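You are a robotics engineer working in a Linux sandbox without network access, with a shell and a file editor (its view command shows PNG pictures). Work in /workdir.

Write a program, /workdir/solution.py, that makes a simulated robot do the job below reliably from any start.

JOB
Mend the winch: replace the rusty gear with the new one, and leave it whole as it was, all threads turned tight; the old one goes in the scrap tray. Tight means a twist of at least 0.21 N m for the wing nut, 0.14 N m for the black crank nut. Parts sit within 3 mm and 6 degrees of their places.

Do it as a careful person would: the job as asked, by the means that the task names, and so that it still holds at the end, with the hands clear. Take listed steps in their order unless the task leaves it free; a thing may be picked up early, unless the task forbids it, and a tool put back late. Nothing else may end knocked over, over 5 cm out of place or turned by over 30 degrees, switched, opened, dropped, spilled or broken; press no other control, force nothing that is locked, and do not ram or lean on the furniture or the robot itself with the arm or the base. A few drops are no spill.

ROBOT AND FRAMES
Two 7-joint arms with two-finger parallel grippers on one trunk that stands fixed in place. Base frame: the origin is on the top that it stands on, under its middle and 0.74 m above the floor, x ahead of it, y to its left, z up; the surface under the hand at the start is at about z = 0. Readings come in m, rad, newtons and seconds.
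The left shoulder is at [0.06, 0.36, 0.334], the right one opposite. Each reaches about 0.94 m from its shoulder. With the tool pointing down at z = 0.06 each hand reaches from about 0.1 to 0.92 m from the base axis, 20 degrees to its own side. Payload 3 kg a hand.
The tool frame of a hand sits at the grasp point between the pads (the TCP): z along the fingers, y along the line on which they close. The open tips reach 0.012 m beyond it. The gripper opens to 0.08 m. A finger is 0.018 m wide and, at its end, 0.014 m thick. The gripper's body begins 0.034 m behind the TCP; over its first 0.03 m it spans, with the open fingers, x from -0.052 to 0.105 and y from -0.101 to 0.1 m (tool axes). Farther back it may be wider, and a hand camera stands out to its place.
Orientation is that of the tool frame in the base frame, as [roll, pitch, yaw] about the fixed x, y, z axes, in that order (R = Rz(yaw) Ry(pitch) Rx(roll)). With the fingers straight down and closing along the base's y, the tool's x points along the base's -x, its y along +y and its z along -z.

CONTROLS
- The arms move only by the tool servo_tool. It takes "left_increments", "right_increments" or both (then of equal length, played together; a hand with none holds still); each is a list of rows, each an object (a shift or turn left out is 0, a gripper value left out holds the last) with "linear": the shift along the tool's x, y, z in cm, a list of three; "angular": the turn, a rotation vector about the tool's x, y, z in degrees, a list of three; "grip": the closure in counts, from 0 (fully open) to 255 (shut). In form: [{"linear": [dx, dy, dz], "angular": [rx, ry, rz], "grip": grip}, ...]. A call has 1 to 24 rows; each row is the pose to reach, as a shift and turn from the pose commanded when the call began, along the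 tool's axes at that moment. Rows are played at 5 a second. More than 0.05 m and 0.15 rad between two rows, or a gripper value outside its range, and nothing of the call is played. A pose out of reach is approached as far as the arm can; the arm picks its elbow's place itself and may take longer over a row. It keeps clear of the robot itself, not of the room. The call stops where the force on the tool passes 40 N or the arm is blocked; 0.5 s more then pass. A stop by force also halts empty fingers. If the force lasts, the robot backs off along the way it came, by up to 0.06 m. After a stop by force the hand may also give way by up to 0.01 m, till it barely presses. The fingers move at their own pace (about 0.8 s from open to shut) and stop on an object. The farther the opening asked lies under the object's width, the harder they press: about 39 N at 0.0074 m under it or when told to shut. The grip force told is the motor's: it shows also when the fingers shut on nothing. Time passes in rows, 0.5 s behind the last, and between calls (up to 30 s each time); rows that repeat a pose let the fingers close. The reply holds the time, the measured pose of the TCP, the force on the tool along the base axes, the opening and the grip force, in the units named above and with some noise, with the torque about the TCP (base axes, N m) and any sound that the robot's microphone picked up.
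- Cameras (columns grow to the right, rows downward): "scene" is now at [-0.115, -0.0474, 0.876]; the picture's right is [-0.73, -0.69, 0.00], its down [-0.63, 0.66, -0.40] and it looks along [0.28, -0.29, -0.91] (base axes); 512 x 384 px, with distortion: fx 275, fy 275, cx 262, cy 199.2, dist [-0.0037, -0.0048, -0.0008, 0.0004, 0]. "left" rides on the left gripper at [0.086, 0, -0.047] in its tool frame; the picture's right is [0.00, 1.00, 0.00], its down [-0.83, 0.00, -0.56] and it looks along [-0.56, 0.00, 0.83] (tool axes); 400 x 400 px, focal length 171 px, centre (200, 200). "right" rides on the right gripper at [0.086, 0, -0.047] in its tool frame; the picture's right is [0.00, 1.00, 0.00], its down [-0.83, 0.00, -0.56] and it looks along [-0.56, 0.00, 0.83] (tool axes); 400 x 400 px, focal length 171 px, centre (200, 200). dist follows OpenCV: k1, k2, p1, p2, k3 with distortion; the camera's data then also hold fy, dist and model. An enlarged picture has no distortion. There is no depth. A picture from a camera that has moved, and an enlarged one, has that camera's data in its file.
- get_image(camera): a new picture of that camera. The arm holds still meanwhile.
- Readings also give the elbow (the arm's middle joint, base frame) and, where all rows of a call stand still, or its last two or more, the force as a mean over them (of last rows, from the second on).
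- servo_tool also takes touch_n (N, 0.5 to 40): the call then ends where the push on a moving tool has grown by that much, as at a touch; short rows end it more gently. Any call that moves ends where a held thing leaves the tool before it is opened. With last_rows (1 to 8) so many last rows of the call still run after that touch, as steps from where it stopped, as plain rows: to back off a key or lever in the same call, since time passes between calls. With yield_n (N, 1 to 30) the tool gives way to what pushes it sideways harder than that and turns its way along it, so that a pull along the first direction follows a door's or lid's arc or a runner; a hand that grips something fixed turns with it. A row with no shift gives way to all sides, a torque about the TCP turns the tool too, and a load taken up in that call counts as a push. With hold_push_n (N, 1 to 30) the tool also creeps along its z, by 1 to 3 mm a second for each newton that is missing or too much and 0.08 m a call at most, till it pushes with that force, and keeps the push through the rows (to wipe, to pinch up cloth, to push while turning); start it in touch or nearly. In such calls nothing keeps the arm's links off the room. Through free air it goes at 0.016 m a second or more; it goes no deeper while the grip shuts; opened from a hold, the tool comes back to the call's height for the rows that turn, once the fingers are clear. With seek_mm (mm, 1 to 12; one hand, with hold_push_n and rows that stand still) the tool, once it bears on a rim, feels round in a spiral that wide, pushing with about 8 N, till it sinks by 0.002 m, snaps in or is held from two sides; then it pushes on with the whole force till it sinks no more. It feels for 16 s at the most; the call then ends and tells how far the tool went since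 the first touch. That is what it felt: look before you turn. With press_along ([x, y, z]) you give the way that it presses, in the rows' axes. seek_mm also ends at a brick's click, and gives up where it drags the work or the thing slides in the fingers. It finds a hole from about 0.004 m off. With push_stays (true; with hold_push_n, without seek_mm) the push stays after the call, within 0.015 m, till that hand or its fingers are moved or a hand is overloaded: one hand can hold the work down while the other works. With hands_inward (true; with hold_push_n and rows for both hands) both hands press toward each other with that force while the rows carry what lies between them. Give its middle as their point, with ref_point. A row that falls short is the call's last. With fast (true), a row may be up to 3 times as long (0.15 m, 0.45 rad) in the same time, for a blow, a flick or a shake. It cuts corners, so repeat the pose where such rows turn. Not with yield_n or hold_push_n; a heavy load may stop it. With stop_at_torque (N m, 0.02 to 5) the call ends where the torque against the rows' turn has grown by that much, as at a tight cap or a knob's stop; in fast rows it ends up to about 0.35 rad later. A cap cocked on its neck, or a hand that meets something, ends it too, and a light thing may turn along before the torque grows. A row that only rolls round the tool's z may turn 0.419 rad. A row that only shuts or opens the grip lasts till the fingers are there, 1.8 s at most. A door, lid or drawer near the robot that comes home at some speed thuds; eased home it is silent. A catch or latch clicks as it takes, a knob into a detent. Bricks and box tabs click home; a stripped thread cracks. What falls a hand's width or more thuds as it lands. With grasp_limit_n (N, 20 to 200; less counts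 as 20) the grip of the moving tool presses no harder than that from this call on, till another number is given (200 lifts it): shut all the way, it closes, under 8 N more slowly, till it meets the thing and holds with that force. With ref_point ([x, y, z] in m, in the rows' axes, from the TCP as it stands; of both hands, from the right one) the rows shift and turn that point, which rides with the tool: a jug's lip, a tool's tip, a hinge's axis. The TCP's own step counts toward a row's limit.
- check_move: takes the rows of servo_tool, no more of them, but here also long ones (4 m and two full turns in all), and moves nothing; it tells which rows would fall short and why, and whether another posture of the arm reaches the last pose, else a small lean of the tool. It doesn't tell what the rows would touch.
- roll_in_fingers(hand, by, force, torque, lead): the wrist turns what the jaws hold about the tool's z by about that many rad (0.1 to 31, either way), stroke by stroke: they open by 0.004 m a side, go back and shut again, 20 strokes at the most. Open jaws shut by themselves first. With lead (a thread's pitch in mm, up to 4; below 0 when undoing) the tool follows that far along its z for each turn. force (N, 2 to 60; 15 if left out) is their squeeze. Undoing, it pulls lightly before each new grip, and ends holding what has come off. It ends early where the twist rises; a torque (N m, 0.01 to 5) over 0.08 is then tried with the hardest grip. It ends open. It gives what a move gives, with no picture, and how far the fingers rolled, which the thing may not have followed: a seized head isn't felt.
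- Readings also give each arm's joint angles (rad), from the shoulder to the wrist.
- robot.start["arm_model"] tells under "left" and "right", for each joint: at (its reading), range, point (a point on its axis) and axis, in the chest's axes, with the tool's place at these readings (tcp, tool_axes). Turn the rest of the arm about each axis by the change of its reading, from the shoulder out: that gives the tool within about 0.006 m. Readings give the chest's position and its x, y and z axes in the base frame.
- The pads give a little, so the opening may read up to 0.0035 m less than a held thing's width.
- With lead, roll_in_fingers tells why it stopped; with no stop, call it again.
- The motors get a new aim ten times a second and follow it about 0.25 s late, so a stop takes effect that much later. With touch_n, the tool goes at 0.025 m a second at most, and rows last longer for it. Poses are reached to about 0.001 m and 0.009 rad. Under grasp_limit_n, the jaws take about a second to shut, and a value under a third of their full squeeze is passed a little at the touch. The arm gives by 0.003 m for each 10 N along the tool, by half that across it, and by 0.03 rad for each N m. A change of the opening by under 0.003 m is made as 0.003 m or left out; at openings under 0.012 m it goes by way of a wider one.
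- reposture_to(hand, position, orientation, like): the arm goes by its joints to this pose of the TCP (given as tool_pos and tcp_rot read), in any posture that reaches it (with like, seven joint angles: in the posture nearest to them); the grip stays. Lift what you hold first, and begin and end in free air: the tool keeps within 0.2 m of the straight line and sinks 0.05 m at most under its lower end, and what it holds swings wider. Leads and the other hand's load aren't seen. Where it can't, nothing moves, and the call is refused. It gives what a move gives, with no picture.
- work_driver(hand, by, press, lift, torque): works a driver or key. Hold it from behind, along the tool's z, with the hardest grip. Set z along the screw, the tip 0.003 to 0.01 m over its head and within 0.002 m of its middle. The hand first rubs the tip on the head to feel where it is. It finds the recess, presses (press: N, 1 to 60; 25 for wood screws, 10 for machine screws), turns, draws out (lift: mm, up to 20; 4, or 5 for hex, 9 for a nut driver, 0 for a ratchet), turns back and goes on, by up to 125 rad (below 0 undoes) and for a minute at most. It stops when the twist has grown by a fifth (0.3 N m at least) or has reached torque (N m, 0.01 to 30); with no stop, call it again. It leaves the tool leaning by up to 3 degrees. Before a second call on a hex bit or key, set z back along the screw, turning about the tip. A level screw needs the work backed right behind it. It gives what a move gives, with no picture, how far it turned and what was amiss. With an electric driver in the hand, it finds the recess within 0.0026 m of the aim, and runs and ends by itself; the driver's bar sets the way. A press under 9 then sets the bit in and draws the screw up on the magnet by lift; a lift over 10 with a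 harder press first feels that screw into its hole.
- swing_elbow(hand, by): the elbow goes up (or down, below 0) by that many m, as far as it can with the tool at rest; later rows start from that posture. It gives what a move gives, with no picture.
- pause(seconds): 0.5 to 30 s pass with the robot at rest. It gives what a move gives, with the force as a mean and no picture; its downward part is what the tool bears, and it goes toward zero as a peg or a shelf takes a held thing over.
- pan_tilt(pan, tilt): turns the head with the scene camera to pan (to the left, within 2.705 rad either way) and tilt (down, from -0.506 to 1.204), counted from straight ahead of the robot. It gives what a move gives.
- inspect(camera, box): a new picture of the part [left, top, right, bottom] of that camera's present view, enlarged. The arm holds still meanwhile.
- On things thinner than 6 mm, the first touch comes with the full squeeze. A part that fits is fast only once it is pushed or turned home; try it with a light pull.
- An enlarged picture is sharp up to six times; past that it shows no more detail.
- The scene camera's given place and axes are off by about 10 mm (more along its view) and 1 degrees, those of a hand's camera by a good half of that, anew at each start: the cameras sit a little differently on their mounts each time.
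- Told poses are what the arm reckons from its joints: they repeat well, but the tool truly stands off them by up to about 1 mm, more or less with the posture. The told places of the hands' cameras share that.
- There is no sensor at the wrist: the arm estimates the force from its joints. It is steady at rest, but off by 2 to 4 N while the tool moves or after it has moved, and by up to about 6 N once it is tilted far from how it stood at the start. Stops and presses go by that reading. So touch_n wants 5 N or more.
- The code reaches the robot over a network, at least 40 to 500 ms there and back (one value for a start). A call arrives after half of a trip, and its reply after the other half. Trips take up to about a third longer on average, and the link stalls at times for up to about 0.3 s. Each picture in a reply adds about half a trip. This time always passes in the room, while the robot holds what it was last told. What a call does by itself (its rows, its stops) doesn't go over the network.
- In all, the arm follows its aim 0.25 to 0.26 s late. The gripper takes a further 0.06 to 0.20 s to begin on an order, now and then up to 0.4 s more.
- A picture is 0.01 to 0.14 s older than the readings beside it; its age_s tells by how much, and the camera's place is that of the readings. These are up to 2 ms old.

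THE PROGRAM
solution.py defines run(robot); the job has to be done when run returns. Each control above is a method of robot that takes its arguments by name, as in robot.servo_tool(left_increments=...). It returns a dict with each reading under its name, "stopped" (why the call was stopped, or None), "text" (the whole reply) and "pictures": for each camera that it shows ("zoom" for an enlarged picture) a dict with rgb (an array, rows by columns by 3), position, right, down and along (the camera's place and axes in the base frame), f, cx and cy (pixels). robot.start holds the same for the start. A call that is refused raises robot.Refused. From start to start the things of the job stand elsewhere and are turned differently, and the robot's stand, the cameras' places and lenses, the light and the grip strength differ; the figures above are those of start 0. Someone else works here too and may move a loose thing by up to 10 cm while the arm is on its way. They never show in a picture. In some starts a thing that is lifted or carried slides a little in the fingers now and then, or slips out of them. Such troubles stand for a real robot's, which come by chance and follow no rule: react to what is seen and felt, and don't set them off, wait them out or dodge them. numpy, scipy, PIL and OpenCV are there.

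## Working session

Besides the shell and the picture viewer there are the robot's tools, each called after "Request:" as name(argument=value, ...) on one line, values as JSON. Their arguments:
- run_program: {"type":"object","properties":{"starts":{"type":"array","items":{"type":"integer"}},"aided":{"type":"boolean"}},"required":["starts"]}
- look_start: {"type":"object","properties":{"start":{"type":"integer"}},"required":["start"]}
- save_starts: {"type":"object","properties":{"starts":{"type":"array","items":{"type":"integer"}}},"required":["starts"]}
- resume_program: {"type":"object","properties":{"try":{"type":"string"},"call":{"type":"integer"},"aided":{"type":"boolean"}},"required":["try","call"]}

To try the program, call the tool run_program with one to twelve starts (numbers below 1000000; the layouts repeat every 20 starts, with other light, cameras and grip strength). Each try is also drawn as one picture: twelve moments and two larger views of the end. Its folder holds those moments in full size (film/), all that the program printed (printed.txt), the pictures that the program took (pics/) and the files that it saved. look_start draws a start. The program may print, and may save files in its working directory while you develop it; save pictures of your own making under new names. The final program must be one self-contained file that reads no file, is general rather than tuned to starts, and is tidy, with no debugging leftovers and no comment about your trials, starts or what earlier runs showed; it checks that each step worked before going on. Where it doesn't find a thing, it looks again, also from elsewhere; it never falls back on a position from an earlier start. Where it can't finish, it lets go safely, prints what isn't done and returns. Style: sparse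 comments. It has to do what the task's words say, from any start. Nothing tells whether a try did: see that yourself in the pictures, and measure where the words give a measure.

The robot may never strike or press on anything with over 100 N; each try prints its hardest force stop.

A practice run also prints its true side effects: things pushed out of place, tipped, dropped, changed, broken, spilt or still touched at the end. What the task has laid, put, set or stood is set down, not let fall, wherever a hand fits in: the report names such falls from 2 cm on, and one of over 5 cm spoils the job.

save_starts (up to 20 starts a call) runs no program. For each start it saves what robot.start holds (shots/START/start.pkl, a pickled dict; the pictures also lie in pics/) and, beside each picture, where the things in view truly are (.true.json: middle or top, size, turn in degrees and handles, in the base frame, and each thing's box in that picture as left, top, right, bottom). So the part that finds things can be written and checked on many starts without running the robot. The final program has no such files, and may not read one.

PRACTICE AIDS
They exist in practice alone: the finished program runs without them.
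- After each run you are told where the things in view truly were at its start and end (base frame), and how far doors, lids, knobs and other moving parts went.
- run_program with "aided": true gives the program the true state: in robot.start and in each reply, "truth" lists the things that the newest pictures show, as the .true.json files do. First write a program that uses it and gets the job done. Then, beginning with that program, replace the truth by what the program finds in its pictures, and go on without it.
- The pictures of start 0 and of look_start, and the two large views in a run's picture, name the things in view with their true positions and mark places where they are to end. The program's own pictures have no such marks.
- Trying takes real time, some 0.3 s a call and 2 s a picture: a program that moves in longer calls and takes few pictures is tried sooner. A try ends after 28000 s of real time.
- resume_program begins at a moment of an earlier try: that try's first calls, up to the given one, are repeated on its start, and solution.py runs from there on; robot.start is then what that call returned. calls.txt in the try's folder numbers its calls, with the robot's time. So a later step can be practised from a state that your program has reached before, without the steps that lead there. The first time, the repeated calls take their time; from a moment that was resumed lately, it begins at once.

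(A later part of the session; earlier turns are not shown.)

```bash
cd /workdir && cat src/70_hands.py
```

```text
OVER = 0.135  # empty fingers pass over the loose parts, wherever they are


def hover(T):
    return moved(T, max(0.03, OVER - T[2, 3]) * Z)


class Hands(Eyes):
    """Moves the hands and carries things."""

    def __init__(self, robot):
        super().__init__(robot)
        self.shunned = []  # places where setting something down went wrong

    def route(self, arm, start, end, field, points):
        """A way that stays low but clears everything; it ends over end if that isn't clear."""
        poses = arm.line(start, end)
        z = poses[:, 2, 3]
        needed = np.maximum(z + self.bench.overlap(field, poses, points) + 0.018 + 0.02 * arm.bumps, min(z[0], z[-1]))
        needed[[0, -1]] = np.maximum(needed[[0, -1]], z[[0, -1]])
        steps = np.linalg.norm(np.diff(poses[:, :2, 3], axis=0), axis=1) + 0.1 * abs(np.diff(arm.wrist(poses))) + 0.002
        along = np.r_[0, np.cumsum(steps)]
        poses[:, 2, 3] = (needed - abs(along[:, None] - along)).max(1)
        return poses

    def load(self, part, in_hand, width):
        """Points of the hand and of what it holds, in the tool's axes."""
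        return np.concatenate([BODY, fingertips(width)] + ([apply(in_hand, part.outline())] if part else []))

    def way(self, arm, target, width=None):
        """Raises the hand as the way to the target needs it, and gives that way."""
        if not arm.held:
            arm.rise(min(OVER, target[2, 3]))
        points = self.load(arm.held, arm.held and arm.held.in_hand, max(width or 0, arm.width))
        poses = self.route(arm, arm.goal, target, self.heights(), points)
        arm.rise(poses[0, 2, 3])
        return poses

    def untwist(self, arm):
        """Unwinds the shoulder: with the elbow swung out, the hand passes the place where the upper arm stands upright."""
        arm.run_through(self.way(arm, arm.station(0.47, 0.95)), 0.01)
        if arm.twisted():
            arm.swing(-0.03)
            arm.move(arm.station(0.63, 0.95), 0.01)

    def go(self, arm, target, width=None, within=0.003):
        for _ in range(3):
            if arm.twisted():
                self.untwist(arm)
            arm.straighten()
            watched = arm.inward(target) < min(0.6, arm.inward(arm.goal) - 0.2)
            *stretches, last = np.array_split(self.way(arm, target, width), 4 if watched else 1)
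            for stretch in stretches:
                arm.run_through(stretch, 0.03)
                arm.straighten()
                if arm.twisted():
                    break
            else:
                return arm.run_through(last, within, width=width)
        raise Setback('the %s arm keeps winding up' % arm.side)

    def make_way(self, *arms):
        """Sends the other arms to their places of rest."""
        for arm in self.arms:
            if arm not in arms and not arm.resting():
                self.go(arm, arm.home, within=0.01)
                arm.straighten()

    def travel(self, arm, target, width=None, within=0.003):
        self.make_way(arm)
        self.go(arm, target, width, within)
        arm.straighten()

    def look_about(self, arm, stations):
        """Wide pictures from high up; a station is a distance and a bearing from the shoulder, and the hand's yaw."""
        views = []
        for radius, inward, yaw in stations:
            self.travel(arm, hand(arm.station(radius, inward)[:3, 3], arm.sign * yaw), within=0.01)
            views.append(arm.look())
        return views

    def survey(self):
        """Looks along the bench with both hands, maps it, and finds the winch, the new gear and the tray."""
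        for arm in self.arms:
            arm.rise(HIGH)
            arm.straighten()
        views = []
        for arm in sorted(self.arms, key=lambda arm: -arm.inward(arm.at)):
            own = self.look_about(arm, [(0.36, 0.8, PI / 2), (0.34, -0.15, -1.0)])
            sight_fingers(own + [View(self.robot.start['pictures'][arm.side], arm.mount, self.robot.start[arm.side + '_width'])])
            self.bench.learn(*own)
            outward = max(angle for angle in (0.15, 0.5, 0.8)
                          if angle < 0.2 or self.bench.is_bare(arm.station(0.35, -angle)[:3, 3] - 0.13 * arm.sign * Y))
            arm.home = arm.station(0.35, -outward)
            views += own + self.look_about(arm, [(0.35, -outward, 1.3)])
            self.bench.learn(views[-1])
        further = list(itertools.product([(0.33, 0.1, 1.5), (0.4, 1.0, 0.5), (0.4, 0.4, -0.5)], self.arms))
        for thing in (self.winch, self.new, self.tray):
            while not self.spot(views, thing):
                if not further:
                    raise Stuck('the %s is nowhere to be seen' % thing.name)
                station, arm = further.pop()
                views += self.look_about(arm, [station])
            self.bench.bare |= self.bench.footprint(thing.corners(), 0.02)
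        self.origin = self.winch.pose
        for arm in self.arms:
            fit([view for view in views if view.mount is arm.mount], self.winch.shape, self.origin, ON_BENCH, mount=arm.mount)

    def find(self, thing):
        """Looks for a thing that has slipped or was moved, from several sides and ever farther round."""
        last, cells = thing.pose[:3, 3], self.bench.cells
        arm = min(self.arms, key=lambda arm: arm.crowding(last) + 0.1 * arm.resting())
        over = cells.reshape(-1, 3)[(self.bench.distance(last) + 10 * arm.crowding(cells)).argmin()]
        guesses, checked = [], [(0, None)]
        for wrist, height, reach in ((0, 0.2, 0.12), (1.7, 0.2, 0.12), (-1.7, 0.2, 0.15), (0.8, 0.3, 0.35), (-0.8, 0.3, 0.35), (1.7, 0.2, 0.35)):
            with contextlib.suppress(Setback):
                self.travel(arm, arm.over(over + height * Z, wrist), within=0.01)
            if thing in [self.old, self.new] + self.stack and self.on_seat(arm, thing):
                return
            checked += [self.second_look(arm, thing, *guess) for guess in guesses]
            quality, T = max(checked, key=lambda entry: entry[0])
            if quality > thing.SEEN + 0.05 + 0.1 * (reach < 0.2):
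                return self.found_at(thing, T)
            guesses = self.guesses(arm, thing, reach)
        raise Stuck('the %s is lost' % thing.name)

    def choose(self, part, places, costs, arms, freedom=0, seats=False):
        """The easiest arm, hold and place to carry a part to, or None. Seats on the winch are known to have room."""
        holder = [arm for arm in self.arms if arm.held is part]
        source = holder[0].goal @ part.in_hand if holder else self.where(part)
        fields, options = [self.heights(part, margin=margin) for margin in (0.015, 0.005 * (freedom < 2), 0)], []
        for hold in [inverse(part.in_hand)] if holder else part.holds(freedom):
            opening = part.span(hold) + GAP
            start, ends = source @ hold, places @ hold
            cramped, blocked = (not holder and part not in self.winch.fitted and max(
                0, self.bench.overlap(wide, start[None], BODY)[0], self.bench.overlap(near, start[None], fingertips(opening))[0])
                for wide, near in zip(fields, fields[1:]))
            able = holder or [arm for arm in arms if arm.strain(start) < 0.2]
            if not able or blocked > 0.003 or apply(start, BODY)[:, 2].min() < 0.004:
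                continue
            crowded = self.bench.overlap(fields[0], ends, self.load(part, inverse(hold), opening)).clip(0) * (not seats)
            for arm in able:
                strain = (arm.strain(ends) + (0 if holder else arm.strain(start))) * (4 if part.fallen() and not freedom else 1)
                total = costs + 3 * (strain + cramped) + 10 * (blocked + crowded) + 0.2 * lean(start @ FLIP) + 2 * opening
                total += 0.02 * (abs(arm.wrist(start)) + abs(arm.wrist(ends))) + 0.05 * arm.resting()
                best = [k for k in total.argsort() if crowded[k] < 0.001][:2 if freedom < 2 else 1]
                options += [(total[k], strain[k], arm, hold, places[k]) for k in best]
        for _, strain, arm, hold, place in sorted(options, key=lambda option: option[0])[:(25, 45, 150)[freedom]]:
            onward = self.route(arm, source @ hold, place @ hold, fields[0], self.load(part, inverse(hold), part.span(hold)))
            if self.feasible(arm, strain, [*onward[::5], place @ hold, moved(place @ hold, 0.04 * Z)], source @ hold):
                return arm, hold, place
        return None

    def feasible(self, arm, strain, onward, start):
        """Tells whether the arm gets to start and along the onward way; the robot is asked where that is in doubt."""
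        apart = min(norm((T - other.home)[:2, 3]) for T in onward for other in self.arms if other is not arm)
        if strain < 0.2 and (strain > 0.005 or apart < 0.3):
            self.make_way(arm)
            way = self.route(arm, arm.goal, start if arm.held else hover(start), self.heights(), self.load(None, None, 0.05))
            return arm.reaches([*way[::5], start, *onward])
        return strain < 0.2

    def spots(self, part, arms, carriers, freedom):
        """Places on the bench within easy reach of these arms, and what it costs to use each."""
        cells = self.bench.cells[::4, ::4]

        def distance(T):
            return np.linalg.norm(cells - T[:3, 3] * [1, 1, 0], axis=-1)

        crowding = sum(arm.crowding(cells) for arm in arms)
        apart = [(self.tray.pose, 0.21, 2), (self.winch.pose, 0.17, 2)] + [(other.pose, 0.11, 1) for other in self.loose(part)]
        apart += [(arm.home, 0.25, 8) for arm in self.arms if {*arms, *carriers} - {arm}] + [(T, 0.08, 8) for T in self.shunned]
        cost = sum(weight * (gap - distance(T)).clip(0) for T, gap, weight in apart)
        cost += 0.4 * distance(self.where(part)) + 10 * crowding + 2 * (0.13 - self.bench.elbow_room()[::4, ::4]).clip(0)
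        free = (self.heights(part, margin=0.04)[::4, ::4] < 0) & (crowding < 0.01)
        best = cost[free].argsort()[:250]
        options = [(level(p, k * PI / 6) @ stance, value + lean(stance))
                   for stance in part.stances(freedom) for p, value in zip(cells[free][best], cost[free][best]) for k in range(12)]
        if not options:
            raise Stuck('there is no room on the bench for the %s' % part.name)
        places, costs = (np.array(column) for column in zip(*options))
        if freedom and part.holds():  # there it has to be open to a proper hold
            field, points = self.heights(part), self.load(None, None, 0.05)
            costs += np.min([3 * arm.strain(places @ hold) + 10 * self.bench.overlap(field, places @ hold, points).clip(0)
                             for hold in part.holds() for arm in arms], 0)
        return places, costs

    def nearest_hold(self, part, hold, wanted):
        """The same hold on a part that was seen anew, turned by the part's symmetry toward the wanted pose."""
        off = turn_vector((inverse(self.where(part)) @ wanted @ inverse(hold))[:3, :3])[2]
        return level(0 * Z, off - (wrap(off, part.period) if part.period else 0)) @ hold

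    def grasp(self, arm, part, hold):
        """Takes a part in the fingers after a look at it; gives the hold that it used."""
        wanted, width = self.where(part) @ hold, part.span(hold)
        self.travel(arm, hover(wanted), width + GAP)
        while True:
            self.sight(arm, part)
            hold = self.nearest_hold(part, hold, wanted)
            target = self.where(part) @ hold
            gap = max((arm.goal - target)[2, 3], 0.025)
            arm.move(moved(target, gap * Z))
            if gap < 0.06:
                break
            arm.move(moved(target, 0.025 * Z))
        if arm.lower(target, 8) > 0.002:
            raise Setback('the fingers came down on something beside the %s' % part.name)
        arm.jaws(0)
        if not arm.grips(width):
            raise Setback('the fingers missed the %s' % part.name)
        off = inverse(arm.at) @ target
        part.in_hand = pose(off[:3, 3] * [1, 0, 1], turn(turn_vector(off[:3, :3]) * Y)) @ inverse(hold)
        return hold

    def lift(self, arm, part):
        """Draws a grasped part straight up until it is clear; one that sticks is put back."""
        start, seat = arm.goal, self.winch.fitted.get(part)
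        if seat is not None:
            self.winch.give_up(part)
        arm.held = part
        depth = self.bench.overlap(self.heights(margin=0.01), arm.goal[None], apply(part.in_hand, part.outline()))[0]
        if not arm.pull(max(depth, 0) + 0.018, 12):
            arm.lower(start)
            self.release(arm)
            if seat is None:
                part.lost = True
            else:
                self.winch.take(part, seat)
            raise Setback('the %s is stuck' % part.name)

    def set_down(self, arm, place):
        part = arm.held
        self.shunned.append(place)
        self.travel(arm, moved(place, 0.028 * Z) @ inverse(part.in_hand))
        self.trace_held(arm)
        target = place @ inverse(part.in_hand)
        arm.move(moved(target, max((arm.goal @ part.in_hand - place)[2, 3], 0.01) * Z))
        if (arm.goal - target)[2, 3] > 0.03:
            arm.move(moved(target, 0.02 * Z))
        if arm.lower(moved(target, -0.008 * Z)) > 0.016:
            raise Setback('the %s met something before it stood' % part.name)
        self.shunned.pop()
        self.release(arm)
        if lean(place) < 0.6:  # it settles on its foot
            part.pose = level(np.r_[part.pose[:2, 3], place[2, 3] * (lean(place) < 0.1)], heading(part.pose))
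        self.sight(arm, part)

    def release(self, arm):
        arm.let_go(GAP)
        arm.rise(arm.goal[2, 3] + 0.03)

    def take_up(self, part, plan):
        """Lifts a part as planned, unless it is in the hand; gives the place, as the hold now needs it."""
        arm, hold, place = plan
        if arm.held is not part:
            place = place @ hold @ inverse(self.grasp(arm, part, hold))
            self.lift(arm, part)
        return place

    def park(self, part, arms, users):
        """Carries a part with one of the arms to a free place that the users reach."""
        for freedom in range(1 if part in self.winch.fitted else 3):
            plan = self.choose(part, *self.spots(part, users, arms, freedom), arms, freedom)
            if plan:
                return self.set_down(plan[0], self.take_up(part, plan))
        raise Stuck('there is no way to put the %s aside' % part.name)
```

```bash
cd /workdir && cat src/80_job.py
```

```text
STROKE = PI / 2  # the wrist turns a nut this far to either side of its middle
FIRM = 0.43  # N m: tight for any of the nuts, with room for the friction of the part under it


class Job(Hands):
    def __init__(self, robot):
        super().__init__(robot)
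        self.arm = None  # the arm that works on the winch

    def plan_slide(self, places, costs):
        """The easiest arm, hold and place to slide the winch to."""
        winch, overlap, foot, options = self.winch, self.bench.overlap, self.winch.outline()[::6], []
        near, wide = self.heights(winch, margin=0), self.heights(winch, margin=0.035)
        for hold, arm in itertools.product(winch.holds(), self.arms):
            start, ends = winch.pose @ hold, places @ hold
            total = costs + winch.effort(places, hold) + 3 * (arm.strain(start) + arm.strain(ends)) + 0.02 * abs(arm.wrist(start))
            for k in (total + 3 * overlap(wide, ends, BODY).clip(0)).argsort()[:60]:
                way = winch.sweep(places[k], hold)
                if overlap(near, way, foot).max() < 0.002 and overlap(near, way @ hold, BODY).max() < 0:
                    tight = overlap(wide, way, foot).max().clip(0) + overlap(wide, way @ hold, BODY).max().clip(0)
                    options.append((total[k] + 3 * (tight + arm.strain(way @ hold).max()), arm, hold, way))
        for _, arm, hold, way in sorted(options, key=lambda option: option[0])[:80]:
            if self.feasible(arm, arm.strain(way @ hold).max(), way[2::2] @ hold, way[0] @ hold):
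                return arm, hold, way[-1]
        raise Stuck('the winch cannot be moved to where it is needed')

    def slide_winch(self, places, costs):
        winch = self.winch
        arm, hold, place = self.plan_slide(places, costs)
        hold = self.grasp(arm, winch, hold)
        arm.held = winch
        arm.follow(winch.sweep(place, hold) @ hold, 0.005, 0.03)
        self.release(arm)
        self.sight(arm, winch)
        if norm((winch.pose - place)[:2, 3]) > 0.015 or abs(heading(inverse(place) @ winch.pose)) > 0.15:
            raise Setback('the winch did not follow the hand')

    def make_room(self):
        """Chooses the arm for the work; a winch that stands too near the robot is slid clear of it."""
        now = self.winch.pose
        pins = np.array([[-STUD, 0, 0], [STUD, 0, 0], [SPINDLE, 0, 0]])
        swept = np.concatenate([pin + 0.11 * circle(16) + 0.105 * Z for pin in pins])

        def awkward(arm, places):
            crowding = arm.crowding(pins @ places[:, :3, :3].transpose(0, 2, 1) + places[:, None, :3, 3]).max(1)
            return crowding + self.bench.overlap(self.heights(self.winch, margin=0.005), places, swept).clip(0)

        def errands(arm):
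            return sum(0.01 * (arm.crowding(thing.pose[:3, 3]) > 0.01) for thing in (self.new, self.tray))

        self.arm = min(self.arms, key=lambda arm: awkward(arm, now[None])[0] + errands(arm))
        if awkward(self.arm, now[None])[0] > 0.015:
            places = np.array([moved(T, shift) for T in turned(now, np.linspace(-1.2, 1.2, 13)) for shift in grid(0.25, 0.0125)])
            places = places[np.min([arm.crowding(places[:, :3, 3]) for arm in self.arms], 0) < 0.01]
            costs = np.min([20 * awkward(arm, places) + errands(arm) for arm in self.arms], 0) + np.linalg.norm((places - now)[:, :3, 3], axis=1)
            costs += 20 * self.bench.overlap(self.heights(self.winch, margin=0.025), places, self.winch.outline()[::6]).clip(0)
            self.slide_winch(places, costs)
            self.arm = min(self.arms, key=lambda arm: awkward(arm, self.winch.pose[None])[0] + errands(arm))

    def put_back(self):
        off = inverse(self.origin) @ self.winch.pose
        if norm(off[:2, 3]) > 0.025 or abs(heading(off)) > 0.3:
            misses = grid(0.01, 0.005, (X, Y, 10 * Z))
            self.slide_winch(np.array([self.origin @ level([x, y, 0], yaw) for x, y, yaw in misses]), abs(misses) @ [3, 3, 0.3])

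    def calibrate(self):
        """Fits the camera's mount and the winch to close pictures from three sides."""
        arm, winch, views, poses = self.arm, self.winch, [], []
        for wrist in (-1.7, 0, 1.7):
            self.travel(arm, arm.over(winch.pose[:3, 3] + 0.15 * Z, wrist), 0.04)
            views.append(arm.look(np.r_[winch.corners(), apply(arm.at, fingertips(arm.width))], 0.02))
            self.trace(views[-1], winch)
            poses.append(fit(views[-1:], winch.shape, winch.pose, (0.01, 0.01, 0.01, 0.03, 0.03, 0.2)))
        if max(norm((T - poses[0])[:3, 3]) for T in poses) > 0.015:
            raise Setback('the winch has moved')
        T = reconcile(views, winch.shape, poses)
        arm.mount.error[:3] += T[2, 3] * arm.mount.told[2, :3]
        winch.pose = level(T[:3, 3] * [1, 1, 0], heading(T))
        for part in [self.crank] + self.wings:
            self.trace_fitted(views[-1], part)
        self.crank.seat = winch.fitted[self.crank]

    def on_axis(self, nut, wrist, height):
        """The tool's pose on a nut that stands that high over its seat."""
        return self.arm.over(apply(self.winch.pose @ nut.seat, nut.grip + height * Z), wrist)

    def spiral(self, nut, start, end, swing, lift=0.0):
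        """Poses that turn the hand about the nut's axis and follow its thread."""
        wrists = np.linspace(start, end, 1 + min(24, max(1, math.ceil(abs(end - start) / swing))))[1:]
        return [self.on_axis(nut, wrist, nut.height(wrist - start) + lift) for wrist in wrists]

    def note(self, nut, angle, wrist):
        nut.undone += angle
        seat = inverse(self.winch.pose) @ self.on_axis(nut, wrist, nut.height()) @ inverse(hand(nut.grip, 0))
        self.winch.take(nut, seat)

    def turn_nut(self, nut, start, end, swing=0.32, **options):
        """Turns a nut with the fingers as they are; gives the wrist's angle reached, and whether the twist stopped it."""
        arm = self.arm
        lead = math.copysign(nut.play * (arm.width > nut.width + 0.005), end - start)
        stopped = arm.play(self.spiral(nut, arm.wrist(arm.goal), end + lead, swing), **options)
        reached = np.clip(arm.wrist(arm.goal) - lead, min(start, end), max(start, end))
        self.note(nut, reached - start, reached)
        if stopped and 'torque' not in stopped and not (lead and 'left the tool' in stopped):
            raise Setback('the hand was stopped on the %s' % nut.name)
        return reached, bool(stopped)

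    def regrip(self, nut, start, end):
        """Lets the nut go, turns back and takes it again for driving."""
        arm, height = self.arm, nut.height()
        if abs(arm.joints[2]) > 1:
            arm.jaws(nut.opening)
            arm.straighten()
        rows = [(wrist, 0) for wrist in np.linspace(arm.wrist(arm.goal), start, 3)[1:]]
        rows += [(wrist, nut.hop) for wrist in np.linspace(start, end, 9)]
        rows += [(end, share * nut.hop) for share in (0.6, 0.3, 0, 0)]
        poses = [self.on_axis(nut, wrist, height + above) for wrist, above in rows]
        stopped = arm.play(poses, {1: nut.opening, len(rows) - 1: nut.driving})
        if stopped or (arm.at - arm.goal)[2, 3] > 0.002 and arm.force[2] > 4 or not (nut.driving or arm.grips(nut.width)):
            raise Setback('the fingers missed the %s' % nut.name)

    def comes_off(self):
        """Tells by a light pull whether the nut in the fingers is free."""
        arm = self.arm
        start, z = arm.goal, arm.at[2, 3]
        for height in (0.003, 0.005):
            arm.play([moved(start, (z - start[2, 3] + height) * Z)] * 2)
            if arm.at[2, 3] - z < height - 0.002:
                arm.play([start])
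                return False
        return True

    def grasp_nut(self, nut, wrist):
        """Takes a nut on its thread with the wrist as near to that angle as it goes; gives the angle."""
        arm, holds = self.arm, nut.holds()
        angles = [arm.wrist(self.where(nut) @ hold) for hold in holds]
        self.grasp(arm, nut, holds[np.argmin([abs(angle - wrist) + 10 * (abs(angle) > 2.4) for angle in angles])])
        return arm.wrist(arm.at)

    def unscrew(self, nut):
        """Runs a nut up its thread, and keeps hold of it for the last turn."""
        arm = self.arm
        wrist = self.grasp_nut(nut, -STROKE)
        for _ in range(30):
            if nut.undone > 0.9 * THREAD and arm.grips(nut.width) and self.comes_off():
                nut.in_hand = inverse(hand(nut.grip, 0))
                return self.lift(arm, nut)
            if wrist > STROKE - 0.1 and nut.driving and nut.undone + PI > 0.9 * THREAD:
                arm.jaws(nut.opening + 0.005)
                wrist = self.grasp_nut(nut, -STROKE)
            elif wrist > STROKE - 0.1:
                self.regrip(nut, wrist, wrist - PI)
                wrist -= PI
            wrist = self.turn_nut(nut, wrist, STROKE, stop_at_torque=0.7)[0]
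        raise Stuck('the %s does not come off' % nut.name)

    def take_off(self, part):
        if isinstance(part, Nut) and part in self.winch.fitted:
            self.unscrew(part)
        if part in self.winch.fitted or self.arm.held:
            self.park(part, [self.arm], [self.arm])

    def in_tray(self, part):
        return part in self.loose() and (abs(apply(inverse(self.tray.pose) @ part.pose, part.shape.corners()))[:, :2] < [0.078, 0.063]).all()

    def tray_plan(self, arms, freedom):
        shifts, freedom = grid(0.03, 0.015) * [1.5, 1, 1], max(freedom, self.old.fallen())
        stance = self.old.stances(freedom)[0]
        places = np.array([self.tray.pose @ level(shift + 0.004 * Z, yaw) @ stance for shift in shifts for yaw in np.arange(12) * PI / 6])
        return self.choose(self.old, places, np.repeat(np.linalg.norm(shifts, axis=1), 12), arms, freedom)

    def scrap(self):
        """Takes the rusty gear to the tray, by way of the bench if one hand can't do it."""
        old, tray = self.old, self.tray
        if self.in_tray(old):
            return
        plan = self.tray_plan([self.arm], 0)
        if not plan and (old in self.winch.fitted or self.arm.held):
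            self.park(old, [self.arm], {self.arm, min(self.arms, key=lambda arm: arm.crowding(tray.pose[:3, 3]))})
        plan = plan or self.tray_plan(self.arms, 1)
        if not plan:
            self.park(old, self.arms, self.arms)
            raise Setback('the scrap tray is hard to reach')
        arm, place = plan[0], inverse(tray.pose) @ self.take_up(old, plan)
        self.travel(arm, moved(tray.pose @ place, 0.05 * Z) @ inverse(old.in_hand))
        self.trace(arm.look(tray.corners(), 0.025), tray)
        self.set_down(arm, tray.pose @ place)
        if not self.in_tray(old):
            raise Setback('the rusty gear is not in the tray')

    def fetch(self, part, seats):
        """Picks a part up; gives the one of these seats that suits the wrist best."""
        for _ in range(5):
            places = np.array([self.winch.pose @ seat for seat in seats])
            plan = not part.fallen() and self.choose(part, places, np.zeros(len(places)), [self.arm], seats=True)
            if plan and plan[0] is self.arm:
                return inverse(self.winch.pose) @ self.take_up(part, plan)
            self.park(part, self.arms, [self.arm] if self.arm.crowding(self.where(part)[:3, 3]) < 0.01 else self.arms)
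        raise Stuck('the %s cannot be taken in the way it has to be fitted' % part.name)

    def align(self, part, seat, height):
        """Brings the held part that high over its seat, after a look at both."""
        arm, winch = self.arm, self.winch

        def over(above):
            return winch.pose @ moved(seat, (height + above) * Z) @ inverse(part.in_hand)

        aside = 0.1 * winch.pose[:3, 1] * (part is self.plate)  # the plate would hide the winch
        self.travel(arm, min((moved(over(0.022), sign * aside) for sign in (-1, 1)), key=lambda T: arm.strain(T) + 0.1 * T[0, 3]))
        self.trace(arm.look(winch.corners(), 0.025), winch)
        self.go(arm, over(0.022))
        if self.trace_held(arm):
            arm.move(over(0.022))
        if max(arm.lower(over(0.01)), arm.lower(over(0))) > 0.003:
            self.start_over(part, 'met something over the winch')

    def start_over(self, part, reason):
        """Takes the held part back to the bench, to be gripped afresh."""
        self.lift(self.arm, part)
        self.park(part, [self.arm], [self.arm])
        raise Setback('the %s %s' % (part.name, reason))

    def push_home(self, part, place):
        """Lowers the held part onto its place. Where it catches, it is rubbed round under a light push, then tried a little turned."""
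        arm = self.arm
        sizes = np.r_[np.linspace(0.001, 0.003, 21), 0.002, 0, 0]
        shifts = sizes[:, None] * [turn(0.75 * k * Z)[0] for k in range(24)]
        homes = [place @ level(0 * Z, k * 0.0006 / part.lever) @ inverse(part.in_hand) for k in (0, 1, -1, 2, -2, 0)]
        for home, following in zip(homes, homes[1:]):
            for rubbed in (False, True):
                if arm.lower(moved(home, -0.004 * Z)) < 0.006:
                    if home is not homes[0]:
                        arm.play([homes[0]])
                    return
                if not rubbed:
                    arm.play([moved(arm.goal, shift) for shift in shifts], hold_push_n=4)
                    arm.goal = moved(arm.goal, (arm.at - arm.goal)[2, 3] * Z)
                arm.rise(arm.at[2, 3] + 0.002)
            arm.follow([moved(following, (arm.goal - following)[2, 3] * Z)])
        self.start_over(part, 'does not go home')

    def is_home(self, part):
        return part in self.winch.fitted and (self.winch.fitted[part] - part.seat)[2, 3] < 0.003

    def put_on(self, part):
        arm, winch = self.arm, self.winch
        seat = level(part.seat[:3, 3], heading(self.crank.seat) if part in (self.crank, self.new) else 0)
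        if self.is_home(part) and abs(wrap(heading(winch.fitted[part]) - heading(seat), part.period)) < 0.08:
            return
        seat = self.fetch(part, turned(seat, np.arange(0, 6, part.period)))
        self.align(part, seat, PIN_TOP + 0.002 - seat[2, 3])
        self.push_home(part, winch.pose @ seat)
        self.release(arm)
        winch.take(part, seat)
        self.sight(arm, part)
        if not self.is_home(part):
            raise Setback('the %s is not home' % part.name)

    def start_thread(self, nut):
        """Sets a nut on its thread and gives it the first half turn."""
        arm = self.arm
        nut.undone = THREAD
        self.fetch(nut, turned(nut.seat, np.arange(0, 6, nut.period or PI / 6)))
        hold = hand(nut.grip, hand_yaw(inverse(nut.in_hand)))
        self.align(nut, inverse(self.winch.pose) @ self.on_axis(nut, STROKE, 0) @ inverse(hold), nut.height() + 0.004)
        skew = inverse(nut.in_hand @ hold)
        lift = arm.lower(self.on_axis(nut, STROKE, 0) @ skew, 5) - nut.height() - 0.001
        arm.play([T @ skew for T in self.spiral(nut, STROKE, STROKE, 1, lift) + self.spiral(nut, STROKE, -STROKE, 0.2, lift)])
        if self.comes_off():
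            self.start_over(nut, 'did not catch the thread')
        arm.held = None
        self.note(nut, -2 * STROKE, -STROKE)

    def engage(self, nut):
        """Closes the fingers for driving."""
        arm = self.arm
        if abs(arm.width - max(nut.driving, nut.width)) > 0.004:
            arm.jaws(nut.driving)
        if not (nut.driving or arm.grips(nut.width)):
            raise Setback('the fingers missed the %s' % nut.name)

    def twist(self, nut):
        """How hard the fingers twist the nut: the change of the wrist's reading as they let go."""
        arm = self.arm
        arm.rest()
        loaded = arm.twist
        arm.jaws(nut.opening + 0.007)
        arm.rest()
        return loaded - arm.twist

    def screw_on(self, nut):
        """Runs a nut down its thread, and tightens it in small steps until it is firm, or tight and turning no farther."""
        arm = self.arm
        if nut in self.winch.fitted and nut.undone > THREAD - STROKE:
            self.unscrew(nut)
        if nut in self.winch.fitted:
            wrist = self.grasp_nut(nut, STROKE)
        else:
            self.start_thread(nut)
            wrist = -STROKE
        twists, stopped, limit = [0.0], False, min(nut.undone, 0) - PI
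        while twists[-1] < FIRM and sum(twist > nut.tight + 0.05 for twist in twists) < 12:
            if nut.undone < limit:
                raise Setback('the %s does not get tight' % nut.name)
            if wrist < 0.1 - STROKE:
                self.regrip(nut, wrist, wrist + PI)
                wrist += PI
            self.engage(nut)
            if nut.undone > 0.5 and twists[-1] < 0.1 and not stopped:
                wrist, stopped = self.turn_nut(nut, wrist, max(wrist - nut.undone + 0.3, -STROKE), stop_at_torque=0.45)
            else:
                step = 0.05 if stopped or max(twists[-3:]) > 0.15 else 0.12
                wrist, stopped = self.turn_nut(nut, wrist, wrist - step, 0.06)
                twists.append(self.twist(nut))
        arm.rise(arm.goal[2, 3] + 0.03)
        if nut.undone > THREAD / 3:
            self.unscrew(nut)
            self.start_over(nut, 'jammed on its thread')

    def steps(self):
        """What is to be done, in order: the words for it, the method and its arguments."""
        steps = [('find the things', self.survey), ('make room', self.make_room), ('measure the winch', self.calibrate)]
        steps += [('take the %s off' % part.name, self.take_off, part) for part in self.stack[::-1]]
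        steps += [('scrap the rusty gear', self.scrap)]
        steps += [('fit the %s' % part.name, self.screw_on if isinstance(part, Nut) else self.put_on, part) for part in [self.new] + self.stack]
        return steps + [('put the winch back', self.put_back), ('clear the hands', self.make_way)]

    def recover(self):
        """Gets the hands clear, and finds what was lost."""
        for arm in self.arms:
            arm.goal = arm.at
            if arm.held is self.winch or not arm.held and arm.at[2, 3] < OVER:
                arm.let_go(0.006)
                arm.retreat(OVER + 0.02)
            elif arm.held:
                self.lift(arm, arm.held)
        for thing in self.loose():
            if thing.lost:
                self.find(thing)

    def do(self, step, *parts):
        for attempt in range(8):
            try:
                if attempt:
                    self.recover()
                return step(*parts)
            except (Setback, self.robot.Refused) as trouble:
                print('Trying again:', trouble)
        raise Stuck('too many setbacks')

    def give_up(self):
        """Puts down what the hands hold, and takes them away."""
        for arm in self.arms:
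            if arm.held not in (None, self.winch):
                with contextlib.suppress(Setback, Stuck, self.robot.Refused):
                    self.lift(arm, arm.held)
                    self.park(arm.held, [arm], [arm])
            with contextlib.suppress(Setback, self.robot.Refused):
                if arm.held:
                    arm.lower(moved(arm.goal, -arm.goal[2, 3] * Z))
                arm.let_go(GAP)
                arm.rise(HIGH)


def run(robot):
    job = Job(robot)
    steps = job.steps()
    for k, (_, *step) in enumerate(steps):
        try:
            job.do(*step)
        except Stuck as trouble:
            job.give_up()
            print('Stopped: %s. Not done: %s.' % (trouble, ', '.join(words for words, *_ in steps[k:])))
            return
    print('The winch is mended.')
```

```bash
cd /workdir && cat src/60_eyes.py src/20_shapes.py src/35_colour.py
```

```text
class Eyes:
    """Keeps track of where the things are."""

    def __init__(self, robot):
        self.robot, self.bench = robot, Bench()
        self.arms = [Arm(robot, side) for side in ('right', 'left')]
        self.old, self.new = gear('rusty gear', 'rust'), gear('new gear', 'gold')
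        self.plate, self.crank, self.knob = cover_plate(), crank(), black_nut()
        self.wings = [wing_nut(-STUD), wing_nut(STUD)]
        self.stack = [self.plate, *self.wings, self.crank, self.knob]
        self.winch = Winch([self.old] + self.stack)
        self.tray = Thing('scrap tray', {'red': tray_shape()}, PI)
        self.origin = None  # where the winch belongs

    def where(self, thing):
        return self.winch.pose @ self.winch.fitted[thing] if thing in self.winch.fitted else thing.pose

    def loose(self, *apart):
        held = [arm.held for arm in self.arms]
        return [thing for thing in [self.winch, self.tray, self.old, self.new] + self.stack
                if thing.pose is not None and thing not in [*held, *apart]]

    def heights(self, *apart, margin=0.015):
        return self.bench.heights([(thing.shape, thing.pose) for thing in self.loose(*apart) if not thing.lost], margin)

    def around(self, thing):
        """The shapes that may hide a thing."""
        held = [(arm.held.shape, arm.at @ arm.held.in_hand) for arm in self.arms if arm.held not in (None, thing)]
        return [(other.shape, other.pose) for other in self.loose(thing) if not other.lost] + held

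    def patches(self, view, thing):
        """Where a picture shows the thing's colour, at the height of its mark."""
        z, area = thing.resting(np.eye(3))[1][2], norm(np.ptp(thing.mark.corners(), axis=0) / 2) ** 2
        return [view.on_level(uv, z) for uv in blobs(view, thing.colour, z, 0.1 * area, 3.5 * area)]

    def identify(self, views, thing, point, falls=(), floors=(0,)):
        """The pose that best explains the patch seen toward a point, and how well (0 if it isn't the thing)."""
        found, step, others = [(0, 0, None)], thing.extent() / 25, self.around(thing)
        for fall, floor in itertools.product([0 * Z, *falls], floors):
            T, mark = thing.resting(turn(fall))
            middle = views[0].on_level(views[0].project(point), floor + mark[2])
            if len(floors) == 1 or (floor > 0) == self.winch.covers(middle):
                poses = [level(middle, yaw) @ moved(T, -mark) for yaw in np.arange(0, 2 * PI if fall.any() else thing.period + 0.01, 0.1)]
                T, quality = match(views, thing.shape, poses, grid(12 * step, step), step, FALLEN if fall.any() else ON_BENCH, others)
                share = np.mean([thing.coloured(view, T) for view in views])
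                twin = any(other.name == thing.name and norm((self.where(other) - T)[:2, 3]) < 0.015
                           for other in self.loose(thing) + list(self.winch.fitted))
                if quality > 0.4 and share > 0.2 and not twin:
                    found.append((quality * share, quality, T))
        return max(found, key=lambda entry: entry[0])[1:]

    def spot(self, views, thing):
        """Looks for a standing thing at each patch of its colour; tells whether it is there."""
        tried, found = [], [(0, None)]
        for point in (point for view in views for point in self.patches(view, thing)):
            near = sorted((view for view in views if view.inside(view.project(point), 10)), key=lambda view: -view.scale(point))[:3]
            if near and found[-1][0] < 0.58 and all(norm(point - other) > thing.extent() / 3 for other in tried):
                tried.append(point)
                found.append(self.identify(near, thing, point))
        thing.pose = max(found, key=lambda entry: entry[0])[1]
        return thing.pose is not None

    def trace(self, view, thing):
        """Refines the pose of a thing on the bench."""
        standing = lean(thing.pose) < 0.1 and thing.pose[2, 3] < 0.002
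        for span, reach, step in ((0.04 if thing is self.winch else 0.3, 0.008, 0.001), (0.5, 0.024, 0.002)):
            poses = turned(thing.pose, thing.turns(span, 3 * step))
            T, quality = match([view], thing.shape, poses, grid(reach, step), step, ON_BENCH if standing else FALLEN, self.around(thing))
            if quality > thing.SEEN + 5 * (reach - 0.008):
                thing.pose = level(T[:3, 3] * [1, 1, 0], heading(T)) if standing else T
                return
        thing.lost = True
        raise Setback('the %s is not where it was' % thing.name)

    def trace_fitted(self, view, part):
        """Refines the turn and height of a part on the winch; tells whether it is seen there."""
        winch, seat = self.winch, self.winch.fitted[part]
        winch.give_up(part)
        found = []
        for span, heights in ((0.1, [-0.001, 0, 0.001]), (PI, np.arange(-0.002, 0.032, 0.001) + part.seat[2, 3] - seat[2, 3])):
            poses = turned(part.pose @ part.sag, part.turns(span))
            found.append(match([view], part.shape, poses, np.outer(heights, Z), 0.001, ON_PIN, self.around(part)))
        T, quality = found[int(found[1][1] > found[0][1] + 0.05)]
        seen = quality > part.SEEN and quality * part.coloured(view, T) > 0.16
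        if seen:
            z = T[2, 3] if abs(T[2, 3] - seat[2, 3]) > 0.003 else seat[2, 3]
            seat = level(np.r_[seat[:2, 3], z], heading(T) - heading(winch.pose))
        winch.take(part, seat)
        return seen

    def trace_held(self, arm):
        """Looks whether the held part has slid in the fingers, and notes how it sits then."""
        part = arm.held
        view = arm.look(apply(arm.at @ part.in_hand, part.shape.corners()), 0.02)
        axes, before = view.tool[:3, :3], view.tool @ part.in_hand
        quality = support([view], part.shape, fit([view], part.shape, before, IN_HAND, axes=axes, reaches=(3, 2, 1.5)))
        poses = [view.tool @ pose(R=turn(tilt * Y)) @ part.in_hand for tilt in np.linspace(-0.6, 0.6, 25)]
        T, better = match([view], part.shape, poses, grid(0.012, 0.001, axes.T[::2] * [[0.5], [1]]), 0.001, SLID, axes=axes)
        slid = better > max(0.55, quality + 0.2)
        if slid:
            part.in_hand = inverse(view.tool) @ T
        return slid

    def sight(self, arm, thing):
        """A close look at a thing that is about to be touched, or has just been."""
        fitted = thing in self.winch.fitted
        whole = self.winch if fitted else thing
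        view = arm.look(whole.corners(), 0.025)
        self.trace(view, whole)
        if fitted and not self.trace_fitted(view, thing):
            self.winch.give_up(thing)
            thing.lost = True
            raise Setback('the %s is not on the winch' % thing.name)

    def on_seat(self, arm, part):
        """Looks whether a lost part has dropped onto its pin."""
        last = part.pose
        if norm((self.winch.pose @ part.seat - last)[:2, 3]) > 0.04:
            return False
        view = arm.look(self.winch.corners(), 0.025)
        self.trace(view, self.winch)
        self.winch.take(part, level(part.seat[:3, 3], heading(last) - heading(self.winch.pose)))
        seen = self.trace_fitted(view, part)
        if not seen:
            self.winch.give_up(part)
            part.pose, part.lost = last, True
        return seen

    def guesses(self, arm, thing, reach):
        """Close pictures of the patches of a lost thing's colour within that reach of its last place, each with the pose that fits it."""
        last = thing.pose[:3, 3] * [1, 1, 0]
        wide = arm.look(last + reach * circle(8), thing.extent())
        points = sorted((p for p in self.patches(wide, thing) + [last] if norm(p - last) < reach + thing.extent()), key=lambda p: norm(p - last))
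        found = []
        for point in points[:8]:
            view = arm.look(point[None], 2 * thing.extent())
            quality, T = self.identify([view], thing, point, thing.falls, (0, 0.009, 0.058) if len(thing.falls) else (0,))
            if quality:
                found.append((view, T))
            if quality > 0.75:
                break
        return found

    def second_look(self, arm, thing, view, guess):
        """How well a guess holds from another side, and the pose that both pictures show."""
        views, others, found = [view, arm.look(apply(guess, thing.shape.corners()), 0.025)], self.around(thing), []
        middle = centre(apply(guess, thing.shape.corners()))
        ray = unit(middle - view.camera()[:3, 3])
        tipped = [pose(middle, turn(tilt)) @ moved(guess, -middle) for tilt in grid(0.4, 0.08, unit(np.cross(ray, [X, Y])))]
        lying = turned(guess, thing.turns(0.2)), grid(0.003, 0.001), FALLEN if lean(guess) > 0.05 else ON_BENCH, 0
        propped = tipped, grid(0.025, 0.001, [ray]), PROPPED, 0.05
        for poses, shifts, spread, handicap in (lying, propped):
            T = match(views, thing.shape, poses, shifts, 0.001, spread, others)[0]
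            each = [support([one], thing.shape, fit([one], thing.shape, T, np.full(6, 0.001), others, reaches=(3, 2)), others) for one in views]
            found.append(((min(each) + np.mean(each)) / 2 - handicap, T))
        return max(found, key=lambda entry: entry[0])

    def found_at(self, thing, T):
        if thing is self.winch:
            self.origin = T @ inverse(thing.pose) @ self.origin
        thing.pose, thing.lost = T, False
        self.bench.bare |= self.bench.footprint(thing.corners(), 0.01)


# The winch's axes: x from the drum to the spindle, y toward the crank's handle, z up.
STUD, SPINDLE, DRUM, PIN_TOP = 0.076, 0.029, -0.025, 0.109
UPRIGHT = pose(R=np.array([X, Z, -Y]).T)
SIDEWAYS = pose(R=np.array([Y, Z, X]).T)


def hexagon(flat):
    return circle(6)[:, :2] * flat / math.cos(PI / 6)


def frame_shape():
    s = Shape(0.003).box(-0.0952, 0.0952, -0.0501, 0.0501, 0.0068, 0.0092).rounded().box(-0.094, 0.094, -0.049, 0.049, 0, 0.007, '')
    s.spacing = 0.002
    for x in (-STUD, STUD):
        s.cylinder(x, 0, 0.007, 0.009, 0.054, 'top sides').cylinder(x, 0, 0.0029, 0.054, 0.066, 'sides')
    s.cylinder(DRUM, 0, 0.041, 0.012, 0.024, '').cylinder(DRUM, 0, 0.034, 0.024, 0.0521, 'top')
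    s.cylinder(SPINDLE, 0, 0.009, 0.009, 0.012, 'top').cylinder(SPINDLE, 0, 0.0044, 0.012, 0.1, 'sides')
    return s.cylinder(SPINDLE, 0, 0.004, 0.1, 0.109, 'sides')


def plate_shape():
    s = Shape().box(-0.092, 0.092, -0.023, 0.023, 0, 0.004)
    s.box(-0.0498, 0.0498, 0.0234, 0.0258, 0, 0.0116).box(-0.0498, 0.0498, -0.0258, -0.0234, 0, 0.0116)
    for x, radius in ((-STUD, 0.0033), (STUD, 0.0033), (DRUM, 0.0049), (SPINDLE, 0.0117)):
        s.ring(x, 0, radius, 0.004).ring(x, 0, radius, 0, -Z)
    return s


def gear_shape():
    s = Shape(0.0015).cylinder(0, 0, 0.0135, 0, 0.012, '').cylinder(0, 0, 0.011, 0.012, 0.0715)
    s.prism(hexagon(0.0085), 0.0715, 0.087, 'top sides')
    return s.ring(0, 0, 0.005, 0.087).ring(0, 0, 0.005, 0, -Z)


def knob_shape():
    s = Shape(0.0015, 0.0005).cylinder(0, 0, 0.0148, 0, 0.0148, 'foot sides')
    return s.ring(0, 0, 0.0133, 0.016).ring(0, 0, 0.004, 0, -Z)


def handle_shape():
    return Shape(0.0015).cylinder(0, 0.075, 0.0102, 0.01, 0.046, 'sides')


def crank_shape():
    s = Shape(0.0015).box(-0.0089, 0.0089, 0.012, 0.085, 0.0003, 0.004, 'top foot').rounded()
    return s.cylinder(0, 0, 0.0155, 0, 0.016).outline(hexagon(0.0087), 0.016).outline(hexagon(0.0087), 0, -Z)


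def wing_shape():
    s = Shape(0.001).cylinder(0, 0, 0.0075, 0, 0.01).ring(0, 0, 0.0033, 0.01).ring(0, 0, 0.0033, 0, -Z)
    profile = np.array([[7.5, 3.3], [16, 9.3], [16.5, 17], [14.8, 18.7], [10.3, 18.8], [6.2, 10]]) / 1000
    blade = Shape(0.001).prism(profile, -0.0016, 0.0016, 'top foot')
    return s.add(blade, UPRIGHT).add(blade, level(0 * Z, PI) @ UPRIGHT)


def tray_shape():
    arcs = circle(12)[:, :2]
    outer, inner = (np.sign(arcs) * [0.0635, 0.0482] + radius * arcs for radius in (0.0119, 0.0099))
    s = Shape(0.004, 0.001).prism(outer, 0.003, 0.0345, 'top foot').rounded().outline(inner, 0.0345)
    s.solids.clear()
    for x, y in ((-0.075, -0.06), (0.073, 0.058)):
        s.box(x, x + 0.002, -0.054, 0.054, 0, 0.0345, '').box(-0.069, 0.069, y, y + 0.002, 0, 0.0345, '')
    return s.prism(outer, 0, 0.004, '')


def finger_shape(width):
    """The clear edges of both fingers in the tool's axes; lengths in mm from the pad's face."""
    lines = (((9, 1, 10.1), (9, 13, 10.1)), ((9, 9.5, -4), (9, 9.5, 9)), ((9, 14.35, -4), (9, 14.35, 9)),
             ((-9, 1, -4.75), (-9, 7, -4.75)), ((-9, 0.25, -4.5), (-9, 0.25, 1)), ((-8, 8, -5.5), (8, 8, -5.5)),
             ((9, 15.9, -5.5), (9, 23.6, -17.5)), ((-9, 8, -5.5), (-9, 15.7, -17.5)))
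    blocks = (((0.3, -4.7), (14.3, -4.7), (14.3, 10), (0.3, 10)), ((20, -34), (26.5, -34), (26.5, -22), (15.8, -5.5), (8.1, -5.5)))
    s = Shape(0.001)
    for side in (-1, 1):
        for ends in lines:
            a, b = (np.array(ends) / 1000 + width / 2 * Y - 0.0008 * Z) * [1, side, 1]
            s.line(a, b, X, X)
        for corners in blocks:
            corners = (np.array(corners) / 1000 + [width / 2, -0.0005]) * [side, 1]
            s.add(Shape().prism(corners[::side], -0.009, 0.009, ''), SIDEWAYS)
    return s.box(-0.052, 0.052, -0.1, 0.1, -0.036, -0.034, '')


def blobs(view, colour, z, least, most):
    """The pixels in the middle of the patches of a colour, largest first, whose area (m2) at height z is in that range."""
    mask = cv2.morphologyEx(view.colours[colour].astype(np.uint8), cv2.MORPH_CLOSE, np.ones((5, 5), np.uint8))
    _, _, stats, middles = cv2.connectedComponentsWithStats(mask)
    found = []
    for pixels, uv in sorted(zip(stats[1:, cv2.CC_STAT_AREA], middles[1:] + 0.5), key=lambda patch: -patch[0]):
        point = view.on_level(uv, z)
        if pixels > 5 and least < pixels / view.scale(point) ** 2 < most and -0.05 < point[0] < 0.7 and abs(point[1]) < 0.8:
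            found.append(uv)
    return found


class Bench:
    """A map of the bench from above. What isn't seen as bare wood is taken to rise steeply."""
    CELL, ORIGIN = 0.005, np.array([-0.15, -1.0])

    def __init__(self):
        x, y = np.meshgrid(np.arange(-0.15, 0.8, self.CELL), np.arange(-1.0, 1.0, self.CELL), indexing='ij')
        self.cells = np.stack([x, y, 0 * x], -1)
        self.bare = np.zeros(x.shape, bool)

    def learn(self, *views):
        for view in views:
            uv = view.project(self.cells)
            wood = sample(view.colours['wood'].astype(np.float32), uv.clip(-10, 2000)) > 0.5
            near = self.distance(view.camera()[:3, 3]) < 0.55
            self.bare |= cv2.morphologyEx((wood & near & view.inside(uv)).astype(np.uint8), cv2.MORPH_OPEN, np.ones((3, 3), np.uint8)) > 0

    def is_bare(self, point):
        return self.bare[self.distance(point) < 0.05].mean() > 0.8

    def distance(self, point):
        return np.linalg.norm(self.cells[..., :2] - point[:2], axis=2)

    def index(self, points):
        cells = np.round((points[..., :2] - self.ORIGIN) / self.CELL).astype(np.int32)
        return cells.clip(0, np.array(self.bare.shape, np.int32) - 1)

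    def footprint(self, points, margin=0.0):
        mask = cv2.fillConvexPoly(np.zeros(self.bare.shape, np.uint8), cv2.convexHull(self.index(points)[:, ::-1].copy()), 1)
        return self.widened(mask, margin) > 0

    def widened(self, field, margin):
        return cv2.dilate(field, cv2.getStructuringElement(cv2.MORPH_ELLIPSE, (2 * round(margin / self.CELL) + 1,) * 2))

    def strange(self):
        return cv2.morphologyEx((~self.bare).astype(np.uint8), cv2.MORPH_OPEN, np.ones((4, 4), np.uint8))

    def back(self):
        return np.flatnonzero(self.bare.sum(1) > 60).max(initial=0)

    def elbow_room(self):
        """How far each place is from the unknown things before the robot, and from what may lie along the back edge."""
        clutter = self.strange() * (self.cells[..., 0] > 0.2)
        clutter[max(self.back() - 20, 0):] = 1
        return cv2.distanceTransform(1 - clutter, cv2.DIST_L2, 5) * self.CELL

    def heights(self, things, margin):
        strange = self.strange()
        depth = cv2.dilate(cv2.distanceTransform(strange, cv2.DIST_L2, 5).clip(0, 100), np.ones((1, 25), np.uint8))
        behind = np.cumsum(strange * (self.cells[..., 0] > 0.2), 0)  # a thing may lean back over bare wood
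        field = (self.CELL * np.maximum(2 * depth * strange, 2.8 * behind) - 0.0005).clip(None, 0.27).astype(np.float32)
        rear = np.maximum.accumulate(strange * (self.cells[..., 0] > self.cells[self.back(), 0, 0] - 0.15))
        field = np.maximum(field, np.where(cv2.dilate(rear, np.ones((1, 41), np.uint8)), 0.2, -1), dtype=np.float32)  # thin spouts overhang
        field[self.back() + 1:] = 0.27  # a wall may rise behind the bench
        for shape, T in things:
            for _, hull in shape.solids:
                points = apply(T, hull)
                field[self.footprint(points) & (field < points[:, 2].max())] = points[:, 2].max()
        return self.widened(field, margin)

    def overlap(self, field, poses, points):
        """How deep the points reach into the field at each of the poses."""
        world = points @ poses[:, :3, :3].transpose(0, 2, 1) + poses[:, None, :3, 3]
        cells = self.index(world)
        return (field[cells[..., 0], cells[..., 1]] - world[..., 2]).max(1)
```

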